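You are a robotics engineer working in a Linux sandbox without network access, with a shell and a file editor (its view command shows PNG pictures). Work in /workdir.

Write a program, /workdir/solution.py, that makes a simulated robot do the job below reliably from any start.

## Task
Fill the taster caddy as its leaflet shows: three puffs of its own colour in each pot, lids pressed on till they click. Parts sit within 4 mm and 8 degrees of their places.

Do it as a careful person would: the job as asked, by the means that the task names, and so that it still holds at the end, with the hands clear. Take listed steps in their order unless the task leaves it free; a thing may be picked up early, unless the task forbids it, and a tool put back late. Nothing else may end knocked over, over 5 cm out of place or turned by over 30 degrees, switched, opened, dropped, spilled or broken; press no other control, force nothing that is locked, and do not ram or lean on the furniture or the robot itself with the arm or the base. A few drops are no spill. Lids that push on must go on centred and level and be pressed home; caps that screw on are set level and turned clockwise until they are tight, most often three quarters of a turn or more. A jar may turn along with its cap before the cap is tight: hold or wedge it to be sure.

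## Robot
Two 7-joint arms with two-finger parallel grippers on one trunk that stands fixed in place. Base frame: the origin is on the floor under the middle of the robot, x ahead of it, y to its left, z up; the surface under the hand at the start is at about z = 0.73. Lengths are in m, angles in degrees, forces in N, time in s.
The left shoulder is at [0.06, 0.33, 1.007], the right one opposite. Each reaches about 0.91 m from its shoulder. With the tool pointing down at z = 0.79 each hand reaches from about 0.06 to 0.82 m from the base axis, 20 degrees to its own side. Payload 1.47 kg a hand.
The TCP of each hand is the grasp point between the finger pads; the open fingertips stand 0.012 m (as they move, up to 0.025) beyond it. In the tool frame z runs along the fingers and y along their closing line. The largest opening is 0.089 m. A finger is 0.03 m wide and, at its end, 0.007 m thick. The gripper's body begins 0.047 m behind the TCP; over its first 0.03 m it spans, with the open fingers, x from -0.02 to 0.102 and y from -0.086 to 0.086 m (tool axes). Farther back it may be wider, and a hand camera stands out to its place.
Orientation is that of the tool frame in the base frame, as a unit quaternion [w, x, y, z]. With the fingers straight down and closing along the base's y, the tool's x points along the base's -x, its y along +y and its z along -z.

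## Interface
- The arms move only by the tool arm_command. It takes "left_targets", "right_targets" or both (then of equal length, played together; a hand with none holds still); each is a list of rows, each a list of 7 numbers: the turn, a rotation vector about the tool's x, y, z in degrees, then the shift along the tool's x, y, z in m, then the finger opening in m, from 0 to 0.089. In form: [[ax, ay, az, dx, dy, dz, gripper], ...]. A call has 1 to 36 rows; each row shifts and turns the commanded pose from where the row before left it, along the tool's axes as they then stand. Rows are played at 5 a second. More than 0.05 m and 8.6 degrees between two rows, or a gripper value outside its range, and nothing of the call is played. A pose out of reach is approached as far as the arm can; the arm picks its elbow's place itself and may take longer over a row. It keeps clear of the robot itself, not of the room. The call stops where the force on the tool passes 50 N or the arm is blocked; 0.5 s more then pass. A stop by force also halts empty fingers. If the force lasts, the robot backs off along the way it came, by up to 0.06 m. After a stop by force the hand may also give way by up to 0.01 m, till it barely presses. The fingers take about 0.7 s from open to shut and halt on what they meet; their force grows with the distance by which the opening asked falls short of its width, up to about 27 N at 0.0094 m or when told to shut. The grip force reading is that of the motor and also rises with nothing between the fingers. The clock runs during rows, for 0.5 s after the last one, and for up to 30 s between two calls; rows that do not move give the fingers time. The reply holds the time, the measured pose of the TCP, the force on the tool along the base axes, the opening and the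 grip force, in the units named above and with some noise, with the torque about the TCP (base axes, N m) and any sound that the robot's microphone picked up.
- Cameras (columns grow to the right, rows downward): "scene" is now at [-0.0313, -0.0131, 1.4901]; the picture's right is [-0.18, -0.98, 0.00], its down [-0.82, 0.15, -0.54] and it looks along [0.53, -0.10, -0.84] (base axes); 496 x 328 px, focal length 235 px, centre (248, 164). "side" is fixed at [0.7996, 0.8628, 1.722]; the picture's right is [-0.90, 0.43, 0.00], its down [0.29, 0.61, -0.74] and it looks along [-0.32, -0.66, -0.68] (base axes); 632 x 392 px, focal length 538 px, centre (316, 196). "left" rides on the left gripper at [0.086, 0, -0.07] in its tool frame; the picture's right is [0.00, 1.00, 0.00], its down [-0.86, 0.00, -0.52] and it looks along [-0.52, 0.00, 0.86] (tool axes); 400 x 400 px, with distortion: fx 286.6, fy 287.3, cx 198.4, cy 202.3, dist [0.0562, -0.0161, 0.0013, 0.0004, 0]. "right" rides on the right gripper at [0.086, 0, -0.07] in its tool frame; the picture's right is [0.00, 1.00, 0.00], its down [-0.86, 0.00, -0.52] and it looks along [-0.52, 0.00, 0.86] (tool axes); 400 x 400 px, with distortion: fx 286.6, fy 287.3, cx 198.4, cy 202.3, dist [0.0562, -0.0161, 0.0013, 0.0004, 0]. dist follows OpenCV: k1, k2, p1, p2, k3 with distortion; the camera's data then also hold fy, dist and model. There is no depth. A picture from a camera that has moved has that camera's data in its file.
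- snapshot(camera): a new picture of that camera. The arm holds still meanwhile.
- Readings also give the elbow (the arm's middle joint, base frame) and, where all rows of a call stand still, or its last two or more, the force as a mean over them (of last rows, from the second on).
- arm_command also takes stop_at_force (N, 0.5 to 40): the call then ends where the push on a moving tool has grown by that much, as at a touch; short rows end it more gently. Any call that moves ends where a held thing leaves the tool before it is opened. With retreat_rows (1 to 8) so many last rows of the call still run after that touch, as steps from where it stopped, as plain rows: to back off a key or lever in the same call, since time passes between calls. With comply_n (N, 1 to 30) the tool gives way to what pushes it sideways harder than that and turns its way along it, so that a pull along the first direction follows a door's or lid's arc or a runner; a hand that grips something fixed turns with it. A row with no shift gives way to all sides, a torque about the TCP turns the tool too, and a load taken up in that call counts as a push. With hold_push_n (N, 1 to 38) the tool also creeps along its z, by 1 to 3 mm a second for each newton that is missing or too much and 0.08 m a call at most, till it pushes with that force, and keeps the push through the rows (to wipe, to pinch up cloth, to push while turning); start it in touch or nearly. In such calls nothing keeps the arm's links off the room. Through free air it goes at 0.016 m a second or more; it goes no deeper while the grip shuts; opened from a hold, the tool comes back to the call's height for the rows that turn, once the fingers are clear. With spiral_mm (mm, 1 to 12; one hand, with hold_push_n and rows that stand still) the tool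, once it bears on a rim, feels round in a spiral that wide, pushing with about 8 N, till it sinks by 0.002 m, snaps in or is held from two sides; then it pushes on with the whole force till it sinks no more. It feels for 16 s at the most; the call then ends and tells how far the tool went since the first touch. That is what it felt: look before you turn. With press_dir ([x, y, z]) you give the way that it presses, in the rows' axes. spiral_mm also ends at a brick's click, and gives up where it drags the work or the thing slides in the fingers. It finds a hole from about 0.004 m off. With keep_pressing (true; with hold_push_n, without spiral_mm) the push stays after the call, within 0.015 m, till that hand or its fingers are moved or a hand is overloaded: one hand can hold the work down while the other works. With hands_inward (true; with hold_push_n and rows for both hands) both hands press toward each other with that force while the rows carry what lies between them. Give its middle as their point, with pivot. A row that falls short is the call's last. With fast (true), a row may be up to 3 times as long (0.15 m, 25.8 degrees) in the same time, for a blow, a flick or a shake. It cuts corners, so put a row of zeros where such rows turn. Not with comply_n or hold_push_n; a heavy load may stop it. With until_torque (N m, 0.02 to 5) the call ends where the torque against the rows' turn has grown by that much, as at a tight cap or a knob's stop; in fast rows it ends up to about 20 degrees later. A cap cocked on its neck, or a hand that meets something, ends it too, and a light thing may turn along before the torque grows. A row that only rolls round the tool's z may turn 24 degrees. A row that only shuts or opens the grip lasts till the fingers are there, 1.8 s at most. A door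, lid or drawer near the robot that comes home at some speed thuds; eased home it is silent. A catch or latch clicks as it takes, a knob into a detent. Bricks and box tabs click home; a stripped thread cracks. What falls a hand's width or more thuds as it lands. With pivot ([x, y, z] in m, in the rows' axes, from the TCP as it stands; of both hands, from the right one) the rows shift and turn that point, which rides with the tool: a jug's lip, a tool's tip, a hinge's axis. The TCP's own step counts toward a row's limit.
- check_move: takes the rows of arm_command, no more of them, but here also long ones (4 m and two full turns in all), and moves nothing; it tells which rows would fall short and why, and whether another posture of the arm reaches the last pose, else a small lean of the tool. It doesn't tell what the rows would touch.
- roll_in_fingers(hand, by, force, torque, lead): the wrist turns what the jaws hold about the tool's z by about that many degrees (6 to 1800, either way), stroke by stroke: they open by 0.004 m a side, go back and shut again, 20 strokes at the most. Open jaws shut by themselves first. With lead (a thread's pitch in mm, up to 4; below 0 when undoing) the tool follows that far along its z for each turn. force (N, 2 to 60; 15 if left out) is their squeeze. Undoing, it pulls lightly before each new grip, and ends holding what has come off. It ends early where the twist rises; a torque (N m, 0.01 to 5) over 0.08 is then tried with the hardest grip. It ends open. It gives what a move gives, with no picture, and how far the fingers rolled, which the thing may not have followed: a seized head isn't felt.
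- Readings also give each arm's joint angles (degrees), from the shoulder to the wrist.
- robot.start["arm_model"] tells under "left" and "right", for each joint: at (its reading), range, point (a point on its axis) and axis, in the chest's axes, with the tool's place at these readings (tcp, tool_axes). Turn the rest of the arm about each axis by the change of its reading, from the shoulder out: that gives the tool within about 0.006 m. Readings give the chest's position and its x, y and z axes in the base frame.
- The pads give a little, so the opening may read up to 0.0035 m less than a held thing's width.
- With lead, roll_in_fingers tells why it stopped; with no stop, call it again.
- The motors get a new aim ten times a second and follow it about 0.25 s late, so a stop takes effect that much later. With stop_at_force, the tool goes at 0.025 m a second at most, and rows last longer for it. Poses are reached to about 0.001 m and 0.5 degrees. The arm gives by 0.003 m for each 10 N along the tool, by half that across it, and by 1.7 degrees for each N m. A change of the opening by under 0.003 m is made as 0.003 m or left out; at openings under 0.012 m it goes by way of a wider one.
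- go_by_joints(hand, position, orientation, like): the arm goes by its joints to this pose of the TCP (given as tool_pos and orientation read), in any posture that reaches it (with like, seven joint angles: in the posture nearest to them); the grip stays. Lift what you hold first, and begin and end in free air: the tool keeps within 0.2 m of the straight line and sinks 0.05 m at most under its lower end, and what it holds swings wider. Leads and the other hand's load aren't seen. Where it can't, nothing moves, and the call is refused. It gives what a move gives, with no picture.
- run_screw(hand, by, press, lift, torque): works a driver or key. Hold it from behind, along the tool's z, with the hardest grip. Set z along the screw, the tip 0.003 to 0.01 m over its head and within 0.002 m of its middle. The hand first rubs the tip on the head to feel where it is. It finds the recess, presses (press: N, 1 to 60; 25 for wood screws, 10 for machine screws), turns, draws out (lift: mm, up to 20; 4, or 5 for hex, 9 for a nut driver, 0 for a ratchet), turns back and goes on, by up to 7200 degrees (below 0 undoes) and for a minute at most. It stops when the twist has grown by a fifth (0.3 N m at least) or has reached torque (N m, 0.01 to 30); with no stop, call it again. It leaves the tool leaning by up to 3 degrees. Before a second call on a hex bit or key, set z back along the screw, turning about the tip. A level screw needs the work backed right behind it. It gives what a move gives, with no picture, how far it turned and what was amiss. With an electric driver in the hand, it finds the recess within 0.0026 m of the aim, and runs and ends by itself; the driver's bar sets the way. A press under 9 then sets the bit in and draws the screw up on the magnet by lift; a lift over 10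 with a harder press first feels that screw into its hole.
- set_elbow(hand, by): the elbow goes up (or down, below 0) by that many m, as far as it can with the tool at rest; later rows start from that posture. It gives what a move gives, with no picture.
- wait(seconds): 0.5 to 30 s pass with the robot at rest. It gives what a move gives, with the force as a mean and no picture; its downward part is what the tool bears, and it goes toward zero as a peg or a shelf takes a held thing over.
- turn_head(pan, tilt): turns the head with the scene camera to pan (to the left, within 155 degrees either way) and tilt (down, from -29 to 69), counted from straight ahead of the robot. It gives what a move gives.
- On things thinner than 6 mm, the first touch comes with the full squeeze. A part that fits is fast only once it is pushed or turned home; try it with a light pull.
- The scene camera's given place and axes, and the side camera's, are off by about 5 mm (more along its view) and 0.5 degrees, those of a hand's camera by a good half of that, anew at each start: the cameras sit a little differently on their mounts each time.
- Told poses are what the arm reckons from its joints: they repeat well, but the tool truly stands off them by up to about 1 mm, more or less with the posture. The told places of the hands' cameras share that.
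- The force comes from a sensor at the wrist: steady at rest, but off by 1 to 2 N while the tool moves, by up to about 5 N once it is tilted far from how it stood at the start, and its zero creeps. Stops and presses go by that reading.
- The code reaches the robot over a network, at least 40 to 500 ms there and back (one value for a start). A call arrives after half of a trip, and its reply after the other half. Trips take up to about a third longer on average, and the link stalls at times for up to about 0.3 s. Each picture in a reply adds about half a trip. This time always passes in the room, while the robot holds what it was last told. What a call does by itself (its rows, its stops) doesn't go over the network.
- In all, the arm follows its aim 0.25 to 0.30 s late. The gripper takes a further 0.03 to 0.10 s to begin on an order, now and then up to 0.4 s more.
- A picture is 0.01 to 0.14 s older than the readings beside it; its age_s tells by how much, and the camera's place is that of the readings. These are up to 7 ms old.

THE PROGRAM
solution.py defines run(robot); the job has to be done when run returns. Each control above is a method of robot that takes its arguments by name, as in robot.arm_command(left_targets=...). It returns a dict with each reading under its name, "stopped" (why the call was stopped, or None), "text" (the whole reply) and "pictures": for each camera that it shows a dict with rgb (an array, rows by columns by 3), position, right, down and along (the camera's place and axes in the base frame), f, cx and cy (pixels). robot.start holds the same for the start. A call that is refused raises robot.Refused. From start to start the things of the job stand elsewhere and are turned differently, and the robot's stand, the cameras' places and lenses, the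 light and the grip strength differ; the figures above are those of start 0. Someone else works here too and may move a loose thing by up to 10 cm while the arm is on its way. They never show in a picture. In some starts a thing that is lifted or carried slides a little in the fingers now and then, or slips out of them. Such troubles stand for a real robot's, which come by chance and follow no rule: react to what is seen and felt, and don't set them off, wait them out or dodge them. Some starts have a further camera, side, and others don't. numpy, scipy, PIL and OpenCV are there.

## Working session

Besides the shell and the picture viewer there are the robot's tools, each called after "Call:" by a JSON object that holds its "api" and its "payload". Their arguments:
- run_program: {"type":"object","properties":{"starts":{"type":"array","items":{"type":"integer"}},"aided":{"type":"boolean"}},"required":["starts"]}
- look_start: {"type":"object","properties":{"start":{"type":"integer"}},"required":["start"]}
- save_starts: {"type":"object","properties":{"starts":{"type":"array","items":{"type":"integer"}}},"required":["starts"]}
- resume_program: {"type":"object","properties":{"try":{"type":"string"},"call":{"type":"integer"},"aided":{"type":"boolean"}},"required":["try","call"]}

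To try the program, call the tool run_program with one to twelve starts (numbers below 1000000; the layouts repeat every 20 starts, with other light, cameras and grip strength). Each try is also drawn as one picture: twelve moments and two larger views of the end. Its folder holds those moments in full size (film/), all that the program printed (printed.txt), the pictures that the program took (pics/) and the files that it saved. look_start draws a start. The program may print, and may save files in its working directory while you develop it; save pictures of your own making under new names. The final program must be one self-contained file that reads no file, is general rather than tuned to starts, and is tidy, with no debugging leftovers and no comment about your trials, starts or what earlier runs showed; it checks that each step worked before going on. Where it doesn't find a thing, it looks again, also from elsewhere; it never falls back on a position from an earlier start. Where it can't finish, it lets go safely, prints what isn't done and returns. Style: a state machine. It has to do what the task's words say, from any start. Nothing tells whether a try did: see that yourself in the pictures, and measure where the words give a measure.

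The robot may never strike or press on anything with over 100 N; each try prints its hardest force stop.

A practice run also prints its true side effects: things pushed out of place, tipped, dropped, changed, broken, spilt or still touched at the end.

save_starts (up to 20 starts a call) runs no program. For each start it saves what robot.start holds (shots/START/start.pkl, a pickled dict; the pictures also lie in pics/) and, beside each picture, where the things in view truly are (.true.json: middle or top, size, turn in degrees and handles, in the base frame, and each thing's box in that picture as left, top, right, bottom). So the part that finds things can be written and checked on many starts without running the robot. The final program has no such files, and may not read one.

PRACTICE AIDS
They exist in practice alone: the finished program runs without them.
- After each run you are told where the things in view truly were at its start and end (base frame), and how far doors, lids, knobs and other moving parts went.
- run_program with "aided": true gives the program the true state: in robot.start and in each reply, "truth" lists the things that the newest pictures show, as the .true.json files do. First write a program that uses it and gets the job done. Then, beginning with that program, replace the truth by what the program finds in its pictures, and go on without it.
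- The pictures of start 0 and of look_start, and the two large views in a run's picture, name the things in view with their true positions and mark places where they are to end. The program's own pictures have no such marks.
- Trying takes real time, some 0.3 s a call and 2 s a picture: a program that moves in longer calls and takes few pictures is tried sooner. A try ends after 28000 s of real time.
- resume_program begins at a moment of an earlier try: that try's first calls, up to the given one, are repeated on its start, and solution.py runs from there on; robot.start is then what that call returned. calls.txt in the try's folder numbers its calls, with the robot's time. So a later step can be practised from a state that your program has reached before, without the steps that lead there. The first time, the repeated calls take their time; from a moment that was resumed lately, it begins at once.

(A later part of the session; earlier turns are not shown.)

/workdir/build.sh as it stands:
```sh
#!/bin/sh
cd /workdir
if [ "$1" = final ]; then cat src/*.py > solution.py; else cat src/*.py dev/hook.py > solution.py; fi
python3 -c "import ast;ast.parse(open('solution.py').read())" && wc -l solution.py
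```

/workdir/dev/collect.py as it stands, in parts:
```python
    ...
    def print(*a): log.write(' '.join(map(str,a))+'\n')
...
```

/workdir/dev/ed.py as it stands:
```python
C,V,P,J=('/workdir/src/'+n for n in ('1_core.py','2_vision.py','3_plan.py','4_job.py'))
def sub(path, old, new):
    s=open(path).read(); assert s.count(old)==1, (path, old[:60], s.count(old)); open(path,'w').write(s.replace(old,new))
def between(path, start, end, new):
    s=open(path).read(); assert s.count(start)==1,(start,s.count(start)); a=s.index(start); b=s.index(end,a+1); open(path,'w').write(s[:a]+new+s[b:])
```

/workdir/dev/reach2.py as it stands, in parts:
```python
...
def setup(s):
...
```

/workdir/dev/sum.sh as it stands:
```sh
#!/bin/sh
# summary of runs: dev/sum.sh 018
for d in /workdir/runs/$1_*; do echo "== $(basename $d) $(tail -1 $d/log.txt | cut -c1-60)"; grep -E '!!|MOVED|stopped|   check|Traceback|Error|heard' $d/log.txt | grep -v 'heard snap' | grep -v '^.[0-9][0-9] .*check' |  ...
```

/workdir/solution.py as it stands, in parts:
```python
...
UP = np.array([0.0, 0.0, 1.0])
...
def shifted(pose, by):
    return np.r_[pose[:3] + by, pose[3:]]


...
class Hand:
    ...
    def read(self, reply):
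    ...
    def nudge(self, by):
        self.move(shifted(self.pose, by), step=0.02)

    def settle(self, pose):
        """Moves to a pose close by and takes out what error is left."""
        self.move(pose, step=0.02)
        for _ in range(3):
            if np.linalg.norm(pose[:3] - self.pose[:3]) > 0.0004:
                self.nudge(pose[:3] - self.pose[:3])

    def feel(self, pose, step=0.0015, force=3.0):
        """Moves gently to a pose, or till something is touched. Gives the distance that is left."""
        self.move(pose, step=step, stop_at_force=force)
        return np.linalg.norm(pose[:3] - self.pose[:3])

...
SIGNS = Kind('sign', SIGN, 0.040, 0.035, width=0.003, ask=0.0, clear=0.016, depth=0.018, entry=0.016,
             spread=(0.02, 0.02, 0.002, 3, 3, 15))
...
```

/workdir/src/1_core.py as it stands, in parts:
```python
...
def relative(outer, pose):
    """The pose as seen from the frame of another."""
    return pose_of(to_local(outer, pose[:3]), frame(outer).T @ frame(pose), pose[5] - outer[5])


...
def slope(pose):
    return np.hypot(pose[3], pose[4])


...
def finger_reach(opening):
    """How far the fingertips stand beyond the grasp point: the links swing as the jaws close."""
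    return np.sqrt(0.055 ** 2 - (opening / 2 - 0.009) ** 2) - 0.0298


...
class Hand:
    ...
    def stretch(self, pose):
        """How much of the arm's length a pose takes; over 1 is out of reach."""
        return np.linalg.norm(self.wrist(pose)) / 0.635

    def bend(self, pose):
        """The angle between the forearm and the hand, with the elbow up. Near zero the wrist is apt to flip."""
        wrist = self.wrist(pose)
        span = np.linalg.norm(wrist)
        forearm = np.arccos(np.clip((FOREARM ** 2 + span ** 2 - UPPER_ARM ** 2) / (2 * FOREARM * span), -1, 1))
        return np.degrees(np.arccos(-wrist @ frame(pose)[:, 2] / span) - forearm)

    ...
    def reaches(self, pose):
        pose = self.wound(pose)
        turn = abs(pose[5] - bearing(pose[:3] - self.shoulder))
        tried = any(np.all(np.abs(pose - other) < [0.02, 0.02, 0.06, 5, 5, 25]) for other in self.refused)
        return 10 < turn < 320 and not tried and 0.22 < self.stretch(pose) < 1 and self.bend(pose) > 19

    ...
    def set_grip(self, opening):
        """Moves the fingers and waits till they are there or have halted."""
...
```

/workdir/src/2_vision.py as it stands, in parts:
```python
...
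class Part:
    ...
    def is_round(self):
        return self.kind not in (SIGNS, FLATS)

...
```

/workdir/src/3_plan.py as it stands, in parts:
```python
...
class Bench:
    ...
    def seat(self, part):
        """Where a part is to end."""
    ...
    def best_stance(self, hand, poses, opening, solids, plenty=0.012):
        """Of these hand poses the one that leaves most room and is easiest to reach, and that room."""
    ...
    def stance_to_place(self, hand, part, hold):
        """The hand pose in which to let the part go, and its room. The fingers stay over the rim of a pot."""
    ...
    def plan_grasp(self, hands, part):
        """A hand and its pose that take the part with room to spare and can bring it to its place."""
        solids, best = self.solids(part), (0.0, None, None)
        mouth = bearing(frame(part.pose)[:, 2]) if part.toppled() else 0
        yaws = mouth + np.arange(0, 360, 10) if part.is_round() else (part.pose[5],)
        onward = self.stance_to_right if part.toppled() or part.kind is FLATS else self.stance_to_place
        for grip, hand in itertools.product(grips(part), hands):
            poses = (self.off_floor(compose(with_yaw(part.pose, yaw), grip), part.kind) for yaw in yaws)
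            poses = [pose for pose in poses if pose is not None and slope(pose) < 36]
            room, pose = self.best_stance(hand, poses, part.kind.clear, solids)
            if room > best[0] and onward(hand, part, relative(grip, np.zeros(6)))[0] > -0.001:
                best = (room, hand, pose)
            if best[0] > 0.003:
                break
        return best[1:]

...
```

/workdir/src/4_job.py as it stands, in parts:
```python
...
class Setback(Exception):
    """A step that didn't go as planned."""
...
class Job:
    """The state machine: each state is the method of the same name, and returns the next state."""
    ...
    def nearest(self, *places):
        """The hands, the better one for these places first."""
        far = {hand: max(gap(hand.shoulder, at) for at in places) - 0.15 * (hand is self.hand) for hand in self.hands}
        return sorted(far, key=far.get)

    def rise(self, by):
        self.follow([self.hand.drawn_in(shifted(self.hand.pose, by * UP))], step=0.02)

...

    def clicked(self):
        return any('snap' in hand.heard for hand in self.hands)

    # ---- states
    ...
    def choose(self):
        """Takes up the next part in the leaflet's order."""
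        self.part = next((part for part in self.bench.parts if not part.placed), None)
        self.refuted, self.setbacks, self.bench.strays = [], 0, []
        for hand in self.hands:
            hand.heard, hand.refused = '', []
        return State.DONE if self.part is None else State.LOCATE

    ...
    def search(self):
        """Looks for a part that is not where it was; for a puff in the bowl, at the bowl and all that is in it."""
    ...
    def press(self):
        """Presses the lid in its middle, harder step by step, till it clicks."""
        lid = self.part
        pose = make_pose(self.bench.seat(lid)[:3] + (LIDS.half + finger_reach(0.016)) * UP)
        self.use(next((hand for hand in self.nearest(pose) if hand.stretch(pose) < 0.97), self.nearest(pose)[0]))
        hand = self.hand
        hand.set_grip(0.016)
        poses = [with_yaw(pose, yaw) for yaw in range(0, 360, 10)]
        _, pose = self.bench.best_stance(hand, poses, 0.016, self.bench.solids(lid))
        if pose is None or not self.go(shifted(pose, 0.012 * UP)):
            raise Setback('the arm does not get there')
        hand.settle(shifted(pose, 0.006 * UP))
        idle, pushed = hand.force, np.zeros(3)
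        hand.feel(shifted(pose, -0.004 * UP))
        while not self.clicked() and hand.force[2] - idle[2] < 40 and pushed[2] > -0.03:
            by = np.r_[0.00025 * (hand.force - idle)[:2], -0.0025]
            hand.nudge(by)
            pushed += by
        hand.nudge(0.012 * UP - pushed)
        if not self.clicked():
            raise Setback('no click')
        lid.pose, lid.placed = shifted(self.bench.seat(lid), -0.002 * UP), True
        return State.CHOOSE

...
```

```bash
cd /workdir; cat > /tmp/e.py <<'E'
exec(open('dev/ed.py').read())
sub(C,"self.bend(pose) > 19","self.bend(pose) > 16")
between(J,"        hand.settle(shifted(pose, 0.006 * UP))\n        idle, pushed","        lid.pose, lid.placed =",'''        idle = hand.force
        self.lid_top = max(self.lid_top, self.touch(pose))
        hand.heard, pushed = '', np.zeros(3)
        while 'snap' not in hand.heard and hand.force[2] - idle[2] < 40 and pushed[2] > -0.045:
            by = np.r_[0.0004 * (hand.force - idle)[:2], -0.0025]
            hand.nudge(by)
            pushed += by
        hand.nudge(0.006 * UP - pushed)
        sunk = self.lid_top - self.touch(pose)
        LOG('   sunk', round(sunk * 1e3, 2), repr(hand.heard))
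        self.rise(0.012)
        if 'snap' not in hand.heard:
            raise Setback('no click')
''')
sub(J,'''    def clicked(self):
        return any('snap' in hand.heard for hand in self.hands)
''','''    def touch(self, pose):
        """Brings the fingertips down on what lies at about this pose, and gives the hand's height at the touch."""
        self.hand.settle(shifted(pose, 0.005 * UP))
        self.hand.feel(shifted(pose, -0.006 * UP), step=0.001)
        return self.hand.pose[2]
''')
sub(J,"self.refuted, self.setbacks, self.bench.strays = [], 0, []","self.refuted, self.setbacks, self.lid_top, self.bench.strays = [], 0, 0.0, []")
E
python3 /tmp/e.py; grep -n "def press" -A32 src/4_job.py; cat > dev/exp7.py <<'E'

# ---- experiment: no puffs
_run = run
def run(robot):
    choose = Job.choose
    def choose2(job):
        for p in job.bench.puffs:
            if not p.placed: p.placed, p.pose = True, None
        return choose(job)
    Job.choose = choose2
    _run(robot)
E
./build.sh; cat dev/exp7.py >> solution.py
```

```text
546:    def press(self):
547-        """Presses the lid in its middle, harder step by step, till it clicks."""
548-        lid = self.part
549-        pose = make_pose(self.bench.seat(lid)[:3] + (LIDS.half + finger_reach(0.016)) * UP)
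550-        self.use(next((hand for hand in self.nearest(pose) if hand.stretch(pose) < 0.97), self.nearest(pose)[0]))
551-        hand = self.hand
552-        hand.set_grip(0.016)
553-        poses = [with_yaw(pose, yaw) for yaw in range(0, 360, 10)]
554-        _, pose = self.bench.best_stance(hand, poses, 0.016, self.bench.solids(lid))
555-        if pose is None or not self.go(shifted(pose, 0.012 * UP)):
556-            raise Setback('the arm does not get there')
557-        idle = hand.force
558-        self.lid_top = max(self.lid_top, self.touch(pose))
559-        hand.heard, pushed = '', np.zeros(3)
560-        while 'snap' not in hand.heard and hand.force[2] - idle[2] < 40 and pushed[2] > -0.045:
561-            by = np.r_[0.0004 * (hand.force - idle)[:2], -0.0025]
562-            hand.nudge(by)
563-            pushed += by
564-        hand.nudge(0.006 * UP - pushed)
565-        sunk = self.lid_top - self.touch(pose)
566-        LOG('   sunk', round(sunk * 1e3, 2), repr(hand.heard))
567-        self.rise(0.012)
568-        if 'snap' not in hand.heard:
569-            raise Setback('no click')
570-        lid.pose, lid.placed = shifted(self.bench.seat(lid), -0.002 * UP), True
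571-        return State.CHOOSE
572-
573-    def recover(self):
574-        """Gets the hand free after a setback and starts the step anew."""
575-        part = self.part
576-        if part is None:
577-            return State.FIND_CADDY if self.setbacks < 3 else State.GIVEN_UP
578-        if self.hold is not None and (part.kind is FLATS or slope(self.hold) > 40):
1789 solution.py
```

Call:
{"api": "run_program", "payload": {"starts": [114,17,39,13], "aided": true}}

```text
start 114: the program ran to its end; ended at 525 s after 387 calls; force stops 0; side effects: none; picture: runs/040_start114/film.png
truly, at the start (base frame, m): cheese pot middle [0.554, -0.421, 0.754], turned 130.0 degrees; cheese puff middle [0.59, 0.357, 0.75], turned 48.0 degrees; cheese puff middle [0.549, 0.305, 0.75], turned -173.0 degrees; cheese puff middle [0.617, 0.319, 0.75], turned 59.0 degrees; chilli pot middle [0.437, -0.32, 0.755], turned 176.0 degrees; chilli puff middle [0.581, 0.292, 0.75], turned 155.0 degrees; chilli puff middle [0.564, 0.247, 0.75], turned 119.0 degrees; chilli puff middle [0.622, 0.275, 0.75], turned -62.0 degrees; seaweed pot middle [0.55, -0.323, 0.756], turned 85.0 degrees; seaweed puff middle [0.651, 0.344, 0.75], turned 173.0 degrees; seaweed puff middle [0.671, 0.284, 0.75], turned 153.0 degrees; seaweed puff middle [0.63, 0.233, 0.75], turned -161.0 degrees; taster sign middle [0.724, -0.23, 0.773], turned -90.0 degrees; yellow pot lid middle [0.454, -0.107, 0.743], turned -102.0 degrees; red pot lid middle [0.713, -0.368, 0.743], turned -166.0 degrees; green pot lid middle [0.633, -0.345, 0.743], turned -90.0 degrees
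truly, at the end (base frame, m): cheese pot middle [0.626, 0.095, 0.76], turned 169.0 degrees; cheese puff middle [0.59, 0.357, 0.75], turned 48.0 degrees; cheese puff middle [0.549, 0.305, 0.75], turned -173.0 degrees; cheese puff middle [0.617, 0.319, 0.75], turned 59.0 degrees; chilli pot middle [0.626, 0.018, 0.76], turned -153.0 degrees; chilli puff middle [0.581, 0.292, 0.75], turned 155.0 degrees; chilli puff middle [0.564, 0.247, 0.75], turned 119.0 degrees; chilli puff middle [0.622, 0.275, 0.75], turned -62.0 degrees; seaweed pot middle [0.626, -0.056, 0.76], turned 104.0 degrees; seaweed puff middle [0.651, 0.344, 0.75], turned 173.0 degrees; seaweed puff middle [0.672, 0.285, 0.75], turned 153.0 degrees; seaweed puff middle [0.63, 0.233, 0.75], turned -161.0 degrees; taster sign middle [0.682, 0.019, 0.777], turned -89.0 degrees; yellow pot lid middle [0.626, 0.095, 0.775], turned -172.0 degrees; red pot lid middle [0.626, 0.018, 0.775], turned -136.0 degrees; green pot lid middle [0.626, -0.056, 0.775], turned -59.0 degrees
16 of 16

start 17: the program ran to its end; ended at 526 s after 401 calls; force stops 0; side effects: none; picture: runs/040_start17/film.png
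truly, at the start (base frame, m): cheese pot middle [0.648, -0.147, 0.756], turned -112.0 degrees; cheese puff middle [0.49, 0.307, 0.75], turned 48.0 degrees; cheese puff middle [0.449, 0.255, 0.75], turned -173.0 degrees; cheese puff middle [0.517, 0.269, 0.75], turned 59.0 degrees; chilli pot middle [0.335, -0.432, 0.754], turned -84.0 degrees; chilli puff middle [0.481, 0.242, 0.75], turned 155.0 degrees; chilli puff middle [0.464, 0.197, 0.75], turned 119.0 degrees; chilli puff middle [0.522, 0.225, 0.75], turned -62.0 degrees; seaweed pot middle [0.455, -0.389, 0.756], turned -34.0 degrees; seaweed puff middle [0.551, 0.294, 0.75], turned 173.0 degrees; seaweed puff middle [0.571, 0.235, 0.75], turned 153.0 degrees; seaweed puff middle [0.53, 0.183, 0.75], turned -161.0 degrees; taster sign middle [0.624, -0.28, 0.773], turned -90.0 degrees; yellow pot lid middle [0.338, -0.155, 0.742], turned -30.0 degrees; red pot lid middle [0.571, -0.243, 0.743], turned -105.0 degrees; green pot lid middle [0.539, -0.419, 0.743], turned -74.0 degrees
truly, at the end (base frame, m): cheese pot middle [0.526, 0.046, 0.76], turned -104.0 degrees; cheese puff middle [0.49, 0.307, 0.75], turned 48.0 degrees; cheese puff middle [0.449, 0.255, 0.75], turned -173.0 degrees; cheese puff middle [0.517, 0.269, 0.75], turned 59.0 degrees; chilli pot middle [0.525, -0.03, 0.76], turned 28.0 degrees; chilli puff middle [0.481, 0.242, 0.75], turned 155.0 degrees; chilli puff middle [0.464, 0.197, 0.75], turned 119.0 degrees; chilli puff middle [0.522, 0.225, 0.75], turned -62.0 degrees; seaweed pot middle [0.526, -0.105, 0.76], turned 7.0 degrees; seaweed puff middle [0.551, 0.294, 0.75], turned 173.0 degrees; seaweed puff middle [0.572, 0.235, 0.75], turned 153.0 degrees; seaweed puff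 middle [0.53, 0.183, 0.75], turned -161.0 degrees; taster sign middle [0.583, -0.03, 0.777], turned -90.0 degrees; yellow pot lid middle [0.526, 0.046, 0.775], turned -30.0 degrees; red pot lid middle [0.525, -0.03, 0.775], turned -114.0 degrees; green pot lid middle [0.526, -0.105, 0.775], turned -34.0 degrees
16 of 16

start 39: the program ran to its end; ended at 498 s after 372 calls; force stops 0; side effects: none; picture: runs/040_start39/film.png
truly, at the start (base frame, m): cheese pot middle [0.443, -0.021, 0.756], turned -56.0 degrees; cheese puff middle [0.54, 0.257, 0.75], turned 48.0 degrees; cheese puff middle [0.499, 0.205, 0.75], turned -173.0 degrees; cheese puff middle [0.567, 0.219, 0.75], turned 59.0 degrees; chilli pot middle [0.568, -0.25, 0.756], turned 172.0 degrees; chilli puff middle [0.531, 0.192, 0.75], turned 155.0 degrees; chilli puff middle [0.514, 0.147, 0.75], turned 119.0 degrees; chilli puff middle [0.572, 0.175, 0.75], turned -62.0 degrees; seaweed pot middle [0.483, -0.445, 0.756], turned -90.0 degrees; seaweed puff middle [0.601, 0.244, 0.75], turned 173.0 degrees; seaweed puff middle [0.621, 0.185, 0.75], turned 153.0 degrees; seaweed puff middle [0.58, 0.133, 0.75], turned -161.0 degrees; taster sign middle [0.674, -0.33, 0.773], turned -90.0 degrees; yellow pot lid middle [0.39, -0.287, 0.743], turned 94.0 degrees; red pot lid middle [0.729, -0.36, 0.742], turned -38.0 degrees; green pot lid middle [0.475, -0.364, 0.743], turned -43.0 degrees
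truly, at the end (base frame, m): cheese pot middle [0.575, -0.003, 0.76], turned -46.0 degrees; cheese puff middle [0.54, 0.257, 0.75], turned 48.0 degrees; cheese puff middle [0.499, 0.205, 0.75], turned -173.0 degrees; cheese puff middle [0.567, 0.219, 0.75], turned 59.0 degrees; chilli pot middle [0.576, -0.08, 0.76], turned -167.0 degrees; chilli puff middle [0.531, 0.192, 0.75], turned 155.0 degrees; chilli puff middle [0.514, 0.147, 0.75], turned 119.0 degrees; chilli puff middle [0.572, 0.175, 0.75], turned -62.0 degrees; seaweed pot middle [0.576, -0.157, 0.76], turned -49.0 degrees; seaweed puff middle [0.601, 0.244, 0.75], turned 173.0 degrees; seaweed puff middle [0.622, 0.185, 0.75], turned 153.0 degrees; seaweed puff middle [0.58, 0.133, 0.75], turned -161.0 degrees; taster sign middle [0.632, -0.079, 0.777], turned -90.0 degrees; yellow pot lid middle [0.575, -0.003, 0.775], turned 102.0 degrees; red pot lid middle [0.576, -0.08, 0.775], turned -58.0 degrees; green pot lid middle [0.576, -0.157, 0.775], turned -23.0 degrees
16 of 16

start 13: the program ran to its end; ended at 467 s after 384 calls; force stops 0; side effects: none; picture: runs/040_start13/film.png
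truly, at the start (base frame, m): cheese pot middle [0.271, -0.019, 0.756], turned -25.0 degrees; cheese puff middle [0.39, 0.307, 0.75], turned 48.0 degrees; cheese puff middle [0.349, 0.255, 0.75], turned -173.0 degrees; cheese puff middle [0.417, 0.269, 0.75], turned 59.0 degrees; chilli pot middle [0.306, -0.137, 0.756], turned 36.0 degrees; chilli puff middle [0.381, 0.242, 0.75], turned 155.0 degrees; chilli puff middle [0.364, 0.197, 0.75], turned 119.0 degrees; chilli puff middle [0.422, 0.225, 0.75], turned -62.0 degrees; seaweed pot middle [0.405, -0.324, 0.756], turned 81.0 degrees; seaweed puff middle [0.451, 0.294, 0.75], turned 173.0 degrees; seaweed puff middle [0.471, 0.235, 0.75], turned 153.0 degrees; seaweed puff middle [0.43, 0.183, 0.75], turned -161.0 degrees; taster sign middle [0.524, -0.28, 0.773], turned -90.0 degrees; yellow pot lid middle [0.297, -0.296, 0.743], turned 88.0 degrees; red pot lid middle [0.561, -0.179, 0.743], turned -72.0 degrees; green pot lid middle [0.433, -0.395, 0.743], turned -90.0 degrees
truly, at the end (base frame, m): cheese pot middle [0.427, 0.045, 0.76], turned -6.0 degrees; cheese puff middle [0.39, 0.307, 0.75], turned 48.0 degrees; cheese puff middle [0.349, 0.255, 0.75], turned -173.0 degrees; cheese puff middle [0.417, 0.269, 0.75], turned 59.0 degrees; chilli pot middle [0.426, -0.03, 0.76], turned 25.0 degrees; chilli puff middle [0.381, 0.242, 0.75], turned 155.0 degrees; chilli puff middle [0.364, 0.197, 0.75], turned 119.0 degrees; chilli puff middle [0.422, 0.225, 0.75], turned -62.0 degrees; seaweed pot middle [0.425, -0.106, 0.76], turned 112.0 degrees; seaweed puff middle [0.451, 0.294, 0.75], turned 173.0 degrees; seaweed puff middle [0.472, 0.235, 0.75], turned 153.0 degrees; seaweed puff middle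 [0.43, 0.183, 0.75], turned -161.0 degrees; taster sign middle [0.485, -0.03, 0.777], turned -90.0 degrees; yellow pot lid middle [0.427, 0.045, 0.775], turned 109.0 degrees; red pot lid middle [0.426, -0.03, 0.775], turned 18.0 degrees; green pot lid middle [0.425, -0.106, 0.775], turned -50.0 degrees
16 of 16
```

```bash
cd /workdir; sh dev/sum.sh 040; for d in runs/040_*; do grep -h "bowl" $d/log.txt | cut -c1-90; grep -h -B3 sunk $d/log.txt | grep -v '^--' | awk '{printf "%s ", $0} /sunk/{print ""}' | sed 's/ \+/ /g' | cut -c1-220; done; c=$(grep -m2 sunk runs/040_start114/log.txt | tail -1 | tr -d '[' | cut -d' ' -f1); awk -v c=$c '$1>=c-18 && $1<=c' runs/040_start114/joints.txt | sed 's/\] \[[^]]*\]/]/' 
```

```text
== 040_start114 [387 525s] end 54 pictures
[135 192s]    MOVED seaweed pot [0.55, -0.323, 0.756] -> [0.585, -0.262, 0.756] tilt 0
[138 195s]    MOVED seaweed pot [0.585, -0.262, 0.756] -> [0.598, -0.238, 0.756] tilt 0
[349 462s]    stopped stopped in row 2 (right hand): the held thing left the tool; the comma w 0.0116
== 040_start13 [384 467s] end 59 pictures
== 040_start17 [401 526s] end 59 pictures
== 040_start39 [372 498s] end 57 pictures
[181 246s]    stopped stopped in row 9 (left hand): the held thing left the tool; the comman w 0.0564
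[181 246s] !! CARRY, the yellow lid: it slipped out of the fingers
[186 251s]    MOVED yellow pot lid [0.39, -0.287, 0.743] -> [0.477, -0.194, 0.743] tilt 0
[50 75s] survey  -> CHOOSE #14  bowl [-18. 275.] pics 14
[225 309s] feel [ 0.5 -0.6 3.9] f [0.4 0.1 0.5] [230 313s] heard snap [236 320s] feel [ 1.4 -0.8 2.6] f [0. 0.5 2.3] [236 320s] sunk 1.3 'snap' 
[283 382s] feel [0.2 0.5 5.5] f [ 0.3 -0.2 0.9] [292 390s] heard snap [298 398s] feel [ 0.3 -0.1 4.1] f [ 0.4 -0.2 1.2] [298 398s] sunk 1.4 'snap' 
[348 461s] heard snap [349 462s] stopped stopped in row 2 (right hand): the held thing left the tool; the comma w 0.0116 [351 466s] feel [0.1 0.3 3.3] f [0.3 0. 1.2] [351 466s] sunk 1.1 'snap' 
[59 82s] survey  -> CHOOSE #18  bowl [-18. 275.] pics 18
[213 267s] feel [0.5 0.4 5.2] f [0.2 0.2 0.7] [220 273s] heard snap [226 280s] feel [-0.6 -0.3 4. ] f [0.2 0.7 0.6] [226 280s] sunk 1.2 'snap' 
[273 335s] feel [0.4 0.5 4.5] f [0.4 0.6 0.6] [278 339s] heard snap [284 346s] feel [0.3 0.5 3.6] f [0.2 0.8 0.5] [284 346s] sunk 0.9 'snap' 
[333 402s] feel [0.9 0.3 4.8] f [0.1 0.4 0.9] [339 407s] heard snap [345 414s] feel [ 0.7 -0. 3.6] f [0.2 0.3 0.5] [345 414s] sunk 1.2 'snap' 
[58 82s] survey  -> CHOOSE #18  bowl [-18. 274.] pics 18
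[230 307s] feel [0.1 0.3 4.4] f [-0.2 0. 1. ] [236 312s] heard snap [242 320s] feel [0.9 0.9 3.3] f [ 0. -0.1 1.1] [242 320s] sunk 1.1 'snap' 
[286 375s] feel [0.9 0.6 4.9] f [-0.2 -0.3 1.1] [291 379s] heard snap [297 386s] feel [0.5 0.2 3.8] f [0.2 0. 0.9] [297 386s] sunk 1.1 'snap' 
[356 460s] feel [0. 0.2 4.6] f [ 0.1 -0.1 1.1] [361 464s] heard snap [365 470s] feel [ 0.7 -0.3 3.4] f [-0.1 -0.2 1.3] [365 470s] sunk 1.2 'snap' 
[51 79s] survey  -> CHOOSE #15  bowl [-18. 276.] pics 15
[226 302s] feel [ 0.2 -0.6 5. ] f [-0.2 0. 0.5] [231 306s] heard snap [234 311s] feel [-0.3 0.5 3.4] f [-0.2 0. 0.6] [234 311s] sunk 1.6 'snap' 
[278 379s] feel [0.3 0.2 5.8] f [0.6 0.1 0.8] [284 384s] heard snap [290 391s] feel [-0.3 0.6 4.6] f [0.2 0.2 0.8] [290 391s] sunk 1.2 'snap' 
[332 444s] feel [0.4 0.3 6.1] f [0.1 0.1 0.7] [337 449s] heard snap [342 455s] feel [0.4 0.3 4.7] f [-0.1 0.1 0.9] [342 455s] sunk 1.4 'snap' 
281 a right [0.6268, 0.0178, 0.8204] 0.016 0.1 [0.3, 0.0, 0.2]
282 a right [0.6264, 0.0177, 0.8135] 0.016 0.0 [0.1, 0.3, 0.2]
283 a right [0.6267, 0.0184, 0.808] 0.016 0.1 [0.3, -0.2, 0.9]
284 a right [0.6267, 0.0182, 0.8077] 0.016 0.2 [0.0, -0.2, 4.3]
285 a right [0.6268, 0.0183, 0.8076] 0.016 0.2 [-0.3, -0.3, 6.3]
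286 a right [0.6272, 0.0186, 0.8072] 0.016 0.0 [-1.0, -0.5, 8.8]
287 a right [0.6275, 0.0189, 0.8071] 0.016 0.0 [-0.7, -1.2, 11.3]
288 a right [0.6276, 0.0191, 0.8069] 0.016 0.3 [-1.0, -1.0, 14.7]
289 a right [0.6276, 0.0191, 0.8068] 0.016 0.3 [-1.7, -0.4, 17.0]
290 a right [0.6274, 0.019, 0.8065] 0.0163 0.7 [-1.8, -1.2, 20.8]
291 a right [0.6274, 0.0191, 0.8062] 0.0163 1.3 [-1.8, -1.4, 22.9]
292 a right [0.6268, 0.0189, 0.8055] 0.0163 2.0 [-1.6, -1.4, 24.7]
293 a right [0.627, 0.0175, 0.8136] 0.016 0.0 [0.1, 0.1, -0.1]
294 a right [0.6269, 0.0177, 0.8137] 0.016 0.0 [0.3, 0.2, 0.0]
295 a right [0.6256, 0.0188, 0.8134] 0.016 0.0 [0.1, -0.2, 0.2]
296 a right [0.6267, 0.0175, 0.8134] 0.016 0.1 [0.1, -0.1, 0.0]
297 a right [0.6266, 0.0176, 0.8132] 0.016 0.1 [0.2, -0.1, -0.1]
298 a right [0.6268, 0.0178, 0.8066] 0.016 0.0 [0.4, -0.2, 1.2]
```

```bash
cd /workdir; awk '$1>=326 && $1<=353' runs/040_start114/joints.txt | sed 's/\] \[[^]]*\]/]/'; awk '$1>=1' runs/040_start114/log.txt | sed -n '/green lid -> PRESS/,$p' | cut -c1-170; awk '$1>=222 && $1<=236' runs/040_start114/joints.txt | sed 's/\] \[[^]]*\]/]/'
```

```text
326 a right [0.6259, -0.0568, 0.8188] 0.0568 17.1 [0.2, 0.0, -0.1]
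327 a right [0.6261, -0.058, 0.8186] 0.0568 17.1 [0.4, 0.0, 0.3]
328 a right [0.6259, -0.0572, 0.8189] 0.0568 16.6 [0.1, 0.1, 0.0]
329 a right [0.6259, -0.0564, 0.7971] 0.0568 16.6 [0.0, -0.3, 1.1]
330 a right [0.6258, -0.0564, 0.7971] 0.068 0.0 [0.2, 0.0, 0.4]
331 a right [0.6258, -0.0567, 0.83] 0.068 0.0 [0.2, 0.1, 0.3]
333 a right [0.5941, -0.0254, 0.8711] 0.068 0.0 [0.2, -0.7, 0.4]
336 a right [0.5819, -0.069, 0.8707] 0.068 0.0 [-0.5, -0.2, 1.4]
338 a right [0.582, -0.069, 0.8708] 0.0163 0.2 [-0.4, -0.4, 1.0]
340 a right [0.6264, -0.0573, 0.8214] 0.0163 0.0 [0.1, -0.2, 0.5]
341 a right [0.6265, -0.0572, 0.8143] 0.0163 0.0 [0.1, -0.2, 0.6]
342 a right [0.627, -0.0574, 0.8078] 0.0163 0.0 [0.2, 0.0, 1.2]
343 a right [0.6274, -0.0571, 0.8076] 0.0163 0.1 [-0.7, -0.3, 4.5]
344 a right [0.6278, -0.0568, 0.8075] 0.0163 0.1 [-0.8, -0.2, 7.1]
345 a right [0.6278, -0.0567, 0.8073] 0.0163 0.4 [-1.0, -0.7, 9.7]
346 a right [0.6279, -0.0565, 0.8071] 0.0167 0.6 [-2.0, -1.4, 12.5]
347 a right [0.6283, -0.0563, 0.8064] 0.0152 5.4 [-0.9, 0.0, 15.4]
348 a right [0.6283, -0.0559, 0.8053] 0.0116 0.0 [0.3, -1.1, 15.0]
349 a right [0.6263, -0.0575, 0.8134] 0.016 0.0 [0.3, 0.2, 0.1]
350 a right [0.6265, -0.0574, 0.8147] 0.016 0.0 [0.0, -0.2, 0.1]
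351 a right [0.6266, -0.0572, 0.8067] 0.016 0.3 [0.3, 0.0, 1.2]
352 a right [0.6269, -0.0573, 0.8183] 0.016 0.1 [0.4, 0.1, 0.1]
[337 445s] locate the green lid -> PRESS #51 at [ 0.6268 -0.0567  0.7781] err [0.8 0.3 1.1] tilt 1/0
[342 454s]    feel [0.5 0.1 4.4] f [0.2 0.  1.2]
[348 461s]    heard snap
[349 462s]    stopped stopped in row 2 (right hand): the held thing left the tool; the comma w 0.0116
[351 466s]    feel [0.1 0.3 3.3] f [0.3 0.  1.2]
[351 466s]    sunk 1.1 'snap'
[352 467s] press the green lid -> CHOOSE #51 
[355 470s] locate the sign -> GRASP #52 at [ 0.7258 -0.231   0.7742] err [ 1.8 -1.   1.2] tilt 2/2
[361 484s]    feel [-0.4 -0.5  0.8] f [0.5 0.1 0.5]
[368 492s] grasp the sign -> CARRY #52  right hand [   5.    2. -270.] w 0.0029 hold [ -3.5   0.  -41.5] [ -0.2   6.  270. ]
[371 495s] carry the sign -> INSERT #53 at [0.6815 0.0184 0.8069] err [ 0.5 -0.6  0.9] tilt 0/1 right hand [   6.    0. -269.] w 0.0029 hold [ -3.5   0.  -41.5] [ -0.2   
[374 500s]    feel [-0.  -0.4 19.4] f [0.2 0.2 0.9]
[380 509s]    feel [0.7 0.7 3.3] f [0.2 0.3 0.9]
[382 512s] insert the sign -> CHECK #53 
[382 512s] check the sign -> LOCATE #53 at [0.6821 0.0147 0.777 ] err [  1.1  -4.3 -29. ] tilt 0/1
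[386 521s] locate the sign -> CHOOSE #54 at [0.6838 0.0181 0.7778] err [ 1.8 -0.9  0.8] tilt 0/0
[387 525s] !! The caddy is filled.
[387 525s] end 54 pictures
222 a left [0.6262, 0.0953, 0.8136] 0.0156 0.0 [0.4, 0.1, -0.3]
223 a left [0.6253, 0.0966, 0.8147] 0.0156 0.0 [0.4, 0.3, -0.6]
224 a left [0.6263, 0.0954, 0.8134] 0.0156 0.1 [0.3, 0.1, -0.5]
225 a left [0.6265, 0.0953, 0.807] 0.0156 0.0 [0.4, 0.1, 0.5]
226 a left [0.6269, 0.095, 0.8067] 0.0156 0.2 [-0.6, 0.6, 3.8]
227 a left [0.6271, 0.0951, 0.8063] 0.0156 0.0 [-0.5, 0.3, 6.3]
228 a left [0.6273, 0.0951, 0.8061] 0.0156 0.1 [-0.5, 0.5, 8.8]
229 a left [0.6276, 0.0948, 0.806] 0.0156 0.3 [-1.8, 0.9, 11.7]
230 a left [0.6275, 0.0948, 0.8052] 0.0156 0.5 [-2.1, 0.7, 14.3]
231 a left [0.6269, 0.095, 0.813] 0.0156 0.1 [0.7, 0.4, -0.7]
232 a left [0.6255, 0.0963, 0.8133] 0.0156 0.1 [0.3, 0.2, -0.5]
233 a left [0.6267, 0.0964, 0.8146] 0.0156 0.0 [0.3, 0.1, -0.5]
234 a left [0.6255, 0.0953, 0.8146] 0.0156 0.1 [0.2, 0.3, -0.4]
235 a left [0.6257, 0.0967, 0.8133] 0.0156 0.1 [0.3, 0.3, -0.5]
236 a left [0.6274, 0.0951, 0.8057] 0.0156 0.1 [0.0, 0.5, 2.3]
```

```bash
cd /workdir; cat > /tmp/t7.py <<'E'
import glob,re,ast,os,collections
S=collections.defaultdict(list)
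for d in sorted(glob.glob('runs/02[6-9]_*')+glob.glob('runs/03[013]_*')+glob.glob('runs/04*')):
    if not os.path.exists(d+'/joints.txt'): continue
    J={}
    for l in open(d+'/joints.txt'):
        a=re.findall(r'\[[^\]]*\]',l); J[int(l.split()[0])]=(ast.literal_eval(a[0]),ast.literal_eval(a[1]))
    L=open(d+'/log.txt').read().split('\n')
    for i,l in enumerate(L):
        if '-> INSERT' in l:
            kind=re.search(r'(pot|lid|puff|sign) ->',l).group(1); n=[]
            for k in L[i+1:]:
                if 'feel' in k: n.append(k)
                elif 'insert' in k or '!!' in k: break
            if not n: continue
            c=int(l[1:].split()[0]); c=max(k for k in J if k<=c)
            S[kind].append((J[c][1][3],len(n)))
            if kind=='sign': print(d[5:],'elbow',J[c][1][3],'feels',len(n),re.search(r'err \[[^\]]*\]',l).group(0) if 'err' in l else '',re.search(r'\w+ hand \[[^\]]*\]',l).group(0),[re.search(r'feel \[[^\]]*\]',k).group(0)[5:] for k in n[:3]])
for k,v in S.items(): print(k,len(v),'min elbow',sorted(a for a,b in v)[:6],'multi',[(a,b) for a,b in v if b>1])
E
python3 /tmp/t7.py | cut -c1-210
```

```text
026_start28 elbow 96.4 feels 1 err [ 0.6 -0.5  0.3] right hand [ -0.   0. -90.] ['[0.5 0.1 2.3]']
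026_start40 elbow 96.8 feels 1 err [-0.3  0.4 -1. ] right hand [  0.   0. -90.] ['[-0.5 -0.3  1.2]']
026_start41 elbow 67.6 feels 1 err [ 0.  -1.   3.5] right hand [  0.   0. -90.] ['[ 0.6 -0.1  6.1]']
026_start42 elbow 68.2 feels 1 err [-1.7  1.3 -0.3] right hand [  0.   0. -90.] ['[-0.1  0.7  2. ]']
026_start43 elbow 74.6 feels 1 err [ 0.3 -0.5  0.4] right hand [ -0.  -0. -90.] ['[-0.   0.7  2.8]']
026_start44 elbow 72.0 feels 1 err [0.3 0.1 1. ] right hand [ -0.  -0. -90.] ['[-0.3  0.9  2.9]']
026_start45 elbow 75.3 feels 1 err [-0.2 -0.4  0.3] right hand [  0.   0. -90.] ['[0.2 0.4 2.3]']
026_start47 elbow 98.5 feels 1 err [ 0.5 -0.3  0.5] right hand [  0.  -0. -90.] ['[-0.  -0.1  2.8]']
026_start49 elbow 104.6 feels 1 err [-0.7 -0.4  0.6] right hand [  0.   0. -90.] ['[0.4 0.  2.3]']
026_start50 elbow 71.3 feels 1 err [-0.8  1.  -0. ] right hand [  0.   0. -90.] ['[0.2 0.1 2.6]']
026_start51 elbow 67.0 feels 1 err [-0.   0.4 -0.6] right hand [ -0.  -0. -90.] ['[0.1 0.4 1.7]']
027_start46 elbow 126.5 feels 1 err [ 0.6 -0.1  0.8] left hand [-0. -0. 90.] ['[ 0.4 -0.9  3.1]']
029_start12 elbow 80.3 feels 1 err [ 0.7 -0.9  0. ] left hand [-0.  0. 91.] ['[-0.2 -0.2  2.4]']
029_start13 elbow 115.0 feels 1 err [-0.4 -0.9 -0.3] right hand [ -0.  -0. -90.] ['[-0.1  0.2  2. ]']
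029_start16 elbow 101.6 feels 1 err [-0.2  1.3  0.8] left hand [-0.  0. 90.] ['[-0.4 -0.5  2.8]']
029_start41 elbow 67.5 feels 1 err [-0.1  0.1  0.2] right hand [  0.   0. -90.] ['[0.8 0.1 2.1]']
029_start43 elbow 114.8 feels 1 err [-0.  -1.2 -1.1] left hand [-0.  0. 90.] ['[-0.7 -0.1  1.5]']
029_start45 elbow 115.2 feels 1 err [ 0.1  0.4 -0.2] left hand [ -0.   0. 270.] ['[ 0.2 -0.5  1.8]']
029_start47 elbow 120.8 feels 1 err [ 0.9 -0.9  0.4] left hand [-0. -0. 90.] ['[ 0.5 -0.3  2.4]']
030_start11 elbow 73.2 feels 1 err [ 0.6  0.2 -0.9] left hand [ 0. -0. 90.] ['[ 0.2 -0.3  1.3]']
030_start17 elbow 93.6 feels 3 err [0.1 0.7 5.4] right hand [  0.  -0. -89.] ['[ 0.9  0.7 20.6]', '[ 0.6 -0.2 21.4]', '[-0.6  0.5  7.8]']
030_start18 elbow 108.8 feels 1 err [ 0.7 -0.3  2. ] left hand [-0. -0. 90.] ['[-0.3 -0.   4. ]']
030_start42 elbow 74.9 feels 1 err [ 0.5 -0.9 -0.9] left hand [-0. -0. 90.] ['[-0.1 -0.7  2. ]']
030_start44 elbow 71.5 feels 1 err [-0.8 -0.6 -1.6] right hand [ -0.   0. -90.] ['[ 0.3 -0.1  0.9]']
030_start46 elbow 85.6 feels 1 err [-1.2  0.6  0.1] right hand [ -0.  -0. -90.] ['[0.1 0.3 1.9]']
031_start20 elbow 102.0 feels 3 err [-0.3 -0.5 -0.3] left hand [-0.  0. 90.] ['[ 0.4 -0.3 15.6]', '[ 0.1 -0.3 16.8]', '[ 0.   1.1 13.7]']
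031_start21 elbow 66.4 feels 1 err [-0.3 -0.4  0.3] left hand [-36.  -0.  90.] ['[0.5 0.3 2.5]']
031_start24 elbow 97.4 feels 1 err [ 1.   1.2 -1.3] left hand [  0.   0. 270.] ['[ 0.4 -0.4  1. ]']
031_start28 elbow 97.0 feels 1 err [ 0.6 -0.7  0.9] right hand [ -0.  -0. -90.] ['[0.2 0.7 2.2]']
031_start30 elbow 104.6 feels 1 err [ 0.7 -0.2  0.5] left hand [-18.  -0. 270.] ['[0.5 1.  2.5]']
031_start35 elbow 68.7 feels 1 err [-0.2 -2.5 -0.4] left hand [-0.  0. 90.] ['[0.2 0.  2.4]']
033_start101 elbow 68.2 feels 1 err [ 0.1 -0.5 -0.3] right hand [  0.  -0. -90.] ['[ 0.1 -0.2  2.2]']
033_start14 elbow 48.1 feels 1 err [-0.4 -0.2  0.4] right hand [   5.    0. -270.] ['[0.2 0.  2.6]']
033_start19 elbow 85.1 feels 1 err [-0.2 -0.1 -0.6] right hand [ -0.   0. -90.] ['[0.5 0.1 2. ]']
033_start7 elbow 98.3 feels 1 err [-0.5  0.3 -0.1] right hand [  0.   0. -90.] ['[0.3 0.5 2.8]']
040_start114 elbow 49.7 feels 2 err [ 0.5 -0.6  0.9] right hand [   6.    0. -269.] ['[-0.  -0.4 19.4]', '[0.7 0.7 3.3]']
040_start13 elbow 115.2 feels 1 err [ 0.1  0.2 -0. ] right hand [  0.   0. -90.] ['[-0.2  0.4  2.2]']
040_start17 elbow 92.9 feels 1 err [ 0.1 -0.8  1.3] right hand [  0.  -0. -90.] ['[ 0.3 -0.4  2.8]']
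040_start39 elbow 84.4 feels 1 err [ 0.4 -0.4  0.3] right hand [  0.   0. -90.] ['[0.1 0.1 2.2]']
pot 161 min elbow [45.9, 48.1, 62.6, 68.6, 69.1, 69.2] multi [(114.4, 3), (80.4, 2), (109.3, 3)]
puff 108 min elbow [53.9, 57.6, 59.1, 60.1, 60.9, 62.4] multi []
lid 163 min elbow [47.8, 51.2, 63.1, 64.9, 66.4, 66.6] multi [(68.9, 2), (99.7, 2), (66.4, 3), (97.3, 2), (99.1, 2), (113.6, 2), (114.4, 5), (91.2, 3), (116.5, 5)]
sign 39 min elbow [48.1, 49.7, 66.4, 67.0, 67.5, 67.6] multi [(93.6, 3), (102.0, 3), (49.7, 2)]
```

```bash
cd /workdir; cat > /tmp/e.py <<'E'
exec(open('dev/ed.py').read())
between(J,"        idle = hand.force\n        self.lid_top","        lid.pose, lid.placed =",'''        idle, clicks = hand.force, self.clicks()
        top, pushed = self.touch(pose), np.zeros(3)
        while self.clicks() == clicks and hand.force[2] - idle[2] < 40 and pushed[2] > -0.045:
            by = np.r_[0.0004 * (hand.force - idle)[:2], -0.0025]
            hand.nudge(by)
            pushed += by
        hand.nudge(0.006 * UP - pushed)
        sunk = top - self.touch(pose)
        self.rise(0.012)
        if not self.clicks():
            raise Setback('no click')
        if self.clicks() > clicks and sunk < 0.0006:
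            raise Setback('it has not stayed down')
''')
sub(J,'''    def touch(self, pose):''','''    def clicks(self):
        return sum(hand.heard.count('snap') for hand in self.hands)

    def touch(self, pose):''')
sub(J,"self.refuted, self.setbacks, self.lid_top, self.bench.strays = [], 0, 0.0, []","self.refuted, self.setbacks, self.bench.strays = [], 0, []")
sub(J,'"""Presses the lid in its middle, harder step by step, till it clicks."""','"""Presses the lid in its middle with shut fingers, harder step by step till it clicks, and feels that it sank."""')
sub(J,"finger_reach(0.016)","finger_reach(0.0)")
sub(J,"hand.set_grip(0.016)","hand.set_grip(0.0)")
sub(J,"best_stance(hand, poses, 0.016,","best_stance(hand, poses, 0.0,")
sub(P,'''            if room > best[0] and onward(hand, part, relative(grip, np.zeros(6)))[0] > -0.001:
                best = (room, hand, pose)
''','''            room_there, stance = onward(hand, part, relative(grip, np.zeros(6))) if room > best[0] else (-1, None)
            if room_there > -0.001:
                strained = hand.stretch(shifted(stance, 0.03 * UP)) > 0.98
                best = max(best, (min(room, 0.002) if strained else room, hand, pose), key=lambda option: option[0])
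''')
sub(P,'"""A hand and its pose that take the part with room to spare and can bring it to its place."""','"""A hand and its pose that take the part with room to spare and bring it to its place, if possible with ease."""')
E
python3 /tmp/e.py; cat > /tmp/t8.py <<'E'
exec(open('/workdir/dev/reach2.py').read().split('def one')[0])
import time
for s in range(20):
    j,b,T=setup(s); o=[]; t=time.time()
    for k in (0,1,2,3,6,9,12,13,14,15):
        p=b.parts[k]; h,g=b.plan_grasp(j.nearest(p.pose,b.caddy),p)
        if g is None: o.append('NONE'); continue
        hold=relative(g,p.pose); hold[5]*=not p.is_round()
        r,st=b.stance_to_place(h,p,hold); o.append(f"{h.side[0]}{slope(g):.0f}/{h.stretch(g):.2f}/{h.stretch(shifted(st,0.03*UP)):.2f}")
        p.pose=b.seat(p); p.placed=True
    print(s,' '.join(o),round(time.time()-t,1))
E
python3 /tmp/t8.py
```

```text
0 r0/0.40/0.82 r0/0.72/0.74 r0/0.39/0.67 l0/0.48/0.63 l0/0.47/0.69 l0/0.58/0.77 r0/0.51/0.82 r0/0.57/0.74 r0/0.52/0.67 r0/0.71/0.82 0.8
1 r0/0.51/0.91 r0/0.53/0.86 r0/0.69/0.82 l0/0.72/0.91 l0/0.73/0.97 l12/0.78/0.97 r0/0.83/0.91 r6/0.98/0.85 r0/0.80/0.82 r0/0.93/0.95 0.9
2 r0/0.84/0.94 r0/0.67/0.87 r0/0.54/0.81 l0/0.64/0.77 l0/0.62/0.82 l0/0.73/0.89 r0/0.85/0.94 r0/0.53/0.87 r0/0.62/0.81 r0/0.86/0.95 0.8
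3 r0/0.37/0.94 r0/0.75/0.85 r0/0.46/0.77 l0/0.51/0.57 l0/0.47/0.61 l0/0.60/0.67 r0/0.57/0.94 r0/0.66/0.85 r0/0.56/0.77 r0/0.75/0.92 0.8
4 r0/0.58/0.93 r0/0.51/0.85 r0/0.49/0.78 l0/0.57/0.66 l0/0.54/0.72 l0/0.66/0.78 r0/0.81/0.93 r0/0.65/0.85 r0/0.63/0.78 r0/0.80/0.93 0.8
5 r0/0.36/0.94 r0/0.49/0.85 r0/0.39/0.77 l0/0.51/0.57 l0/0.47/0.61 l0/0.60/0.67 r0/0.82/0.94 r0/0.63/0.85 r0/0.56/0.77 r0/0.75/0.92 0.8
6 r0/0.44/0.89 r0/0.79/0.80 r0/0.35/0.71 l0/0.44/0.49 l0/0.40/0.54 l0/0.52/0.61 l0/0.83/0.50 r0/0.60/0.80 r0/0.48/0.71 r0/0.68/0.86 0.8
7 r0/0.60/0.83 r0/0.35/0.74 r0/0.36/0.66 l0/0.41/0.52 l0/0.39/0.59 l0/0.50/0.66 r0/0.47/0.83 r0/0.50/0.74 r0/0.47/0.66 r0/0.65/0.81 0.8
8 r0/0.66/0.82 r0/0.79/0.74 r0/0.34/0.67 l0/0.48/0.63 l0/0.47/0.69 l0/0.58/0.77 r0/0.54/0.82 r0/0.55/0.74 r0/0.55/0.67 r0/0.71/0.82 0.8
9 r0/0.35/0.77 r0/0.66/0.69 r0/0.37/0.63 l0/0.48/0.67 r0/0.95/0.69 l0/0.58/0.83 r0/0.53/0.77 r0/0.29/0.70 r0/0.55/0.63 r0/0.70/0.77 0.8
10 r0/0.56/0.93 r0/0.53/0.85 r0/0.47/0.78 l0/0.57/0.66 l0/0.54/0.72 l0/0.66/0.78 r0/0.77/0.93 r0/0.34/0.85 r0/0.61/0.78 r0/0.80/0.93 0.8
11 r0/0.52/0.94 r0/0.59/0.87 r0/0.57/0.81 l0/0.64/0.77 l0/0.62/0.82 l0/0.73/0.89 r0/0.83/0.94 r0/0.79/0.87 r0/0.62/0.81 r0/0.86/0.95 0.8
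12 r0/0.44/0.83 r0/0.78/0.76 r0/0.45/0.70 l0/0.56/0.74 l0/0.56/0.80 l0/0.66/0.88 r0/0.57/0.83 r0/0.46/0.76 r0/0.63/0.70 r0/0.78/0.84 0.8
13 r0/0.47/0.71 r0/0.37/0.63 r0/0.43/0.56 l0/0.40/0.61 r0/0.91/0.62 l0/0.50/0.78 r0/0.26/0.71 r0/0.70/0.63 r0/0.48/0.57 r0/0.62/0.71 0.8
14 r6/0.66/0.96 r0/0.48/0.93 r0/0.65/0.88 l0/0.72/0.84 l0/0.70/0.89 l0/0.81/0.95 l0/0.81/0.85 r0/0.91/0.93 r0/0.78/0.88 r12/0.86/0.97 0.9
15 r0/0.47/0.78 r0/0.75/0.72 r0/0.46/0.67 l0/0.57/0.78 r0/0.94/0.71 l0/0.67/0.94 r0/0.37/0.78 r0/0.49/0.72 r0/0.62/0.67 r0/0.77/0.80 0.8
16 l0/0.93/0.65 r0/0.50/0.90 r0/0.51/0.83 l0/0.59/0.64 l0/0.55/0.68 l0/0.67/0.74 l0/0.78/0.65 r0/0.79/0.91 r0/0.64/0.83 r0/0.83/0.98 0.9
17 r0/0.85/0.83 r0/0.34/0.76 r0/0.51/0.70 l0/0.56/0.74 l0/0.56/0.80 l0/0.66/0.88 r0/0.40/0.83 r0/0.70/0.76 r0/0.65/0.70 r0/0.78/0.84 0.8
18 r0/0.40/0.88 r0/0.65/0.79 r0/0.35/0.72 l0/0.49/0.59 l0/0.47/0.65 l0/0.58/0.72 r0/0.51/0.88 r0/0.55/0.80 r0/0.55/0.72 r0/0.73/0.87 0.8
19 r0/0.66/0.85 r0/0.69/0.79 r0/0.57/0.74 l0/0.65/0.84 r0/0.99/0.78 l6/0.72/0.96 r0/0.40/0.85 r0/0.93/0.79 r0/0.54/0.74 r0/0.85/0.87 0.8
```

```bash
cd /workdir; cat > /tmp/e.py <<'E'
exec(open('dev/ed.py').read())
sub(P,"strained = hand.stretch(","strained = part.kind is SIGNS and hand.stretch(")
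sub(P,'"""A hand and its pose that take the part with room to spare and bring it to its place, if possible with ease."""','''"""A hand and its pose that take the part with room to spare and can bring it to its place.

        The sign's slot is narrow and a stretched arm aims badly, so such a grip comes second.
        """''')
E
python3 /tmp/e.py; ./build.sh; cat dev/exp7.py >> solution.py
```

```text
1797 solution.py
```

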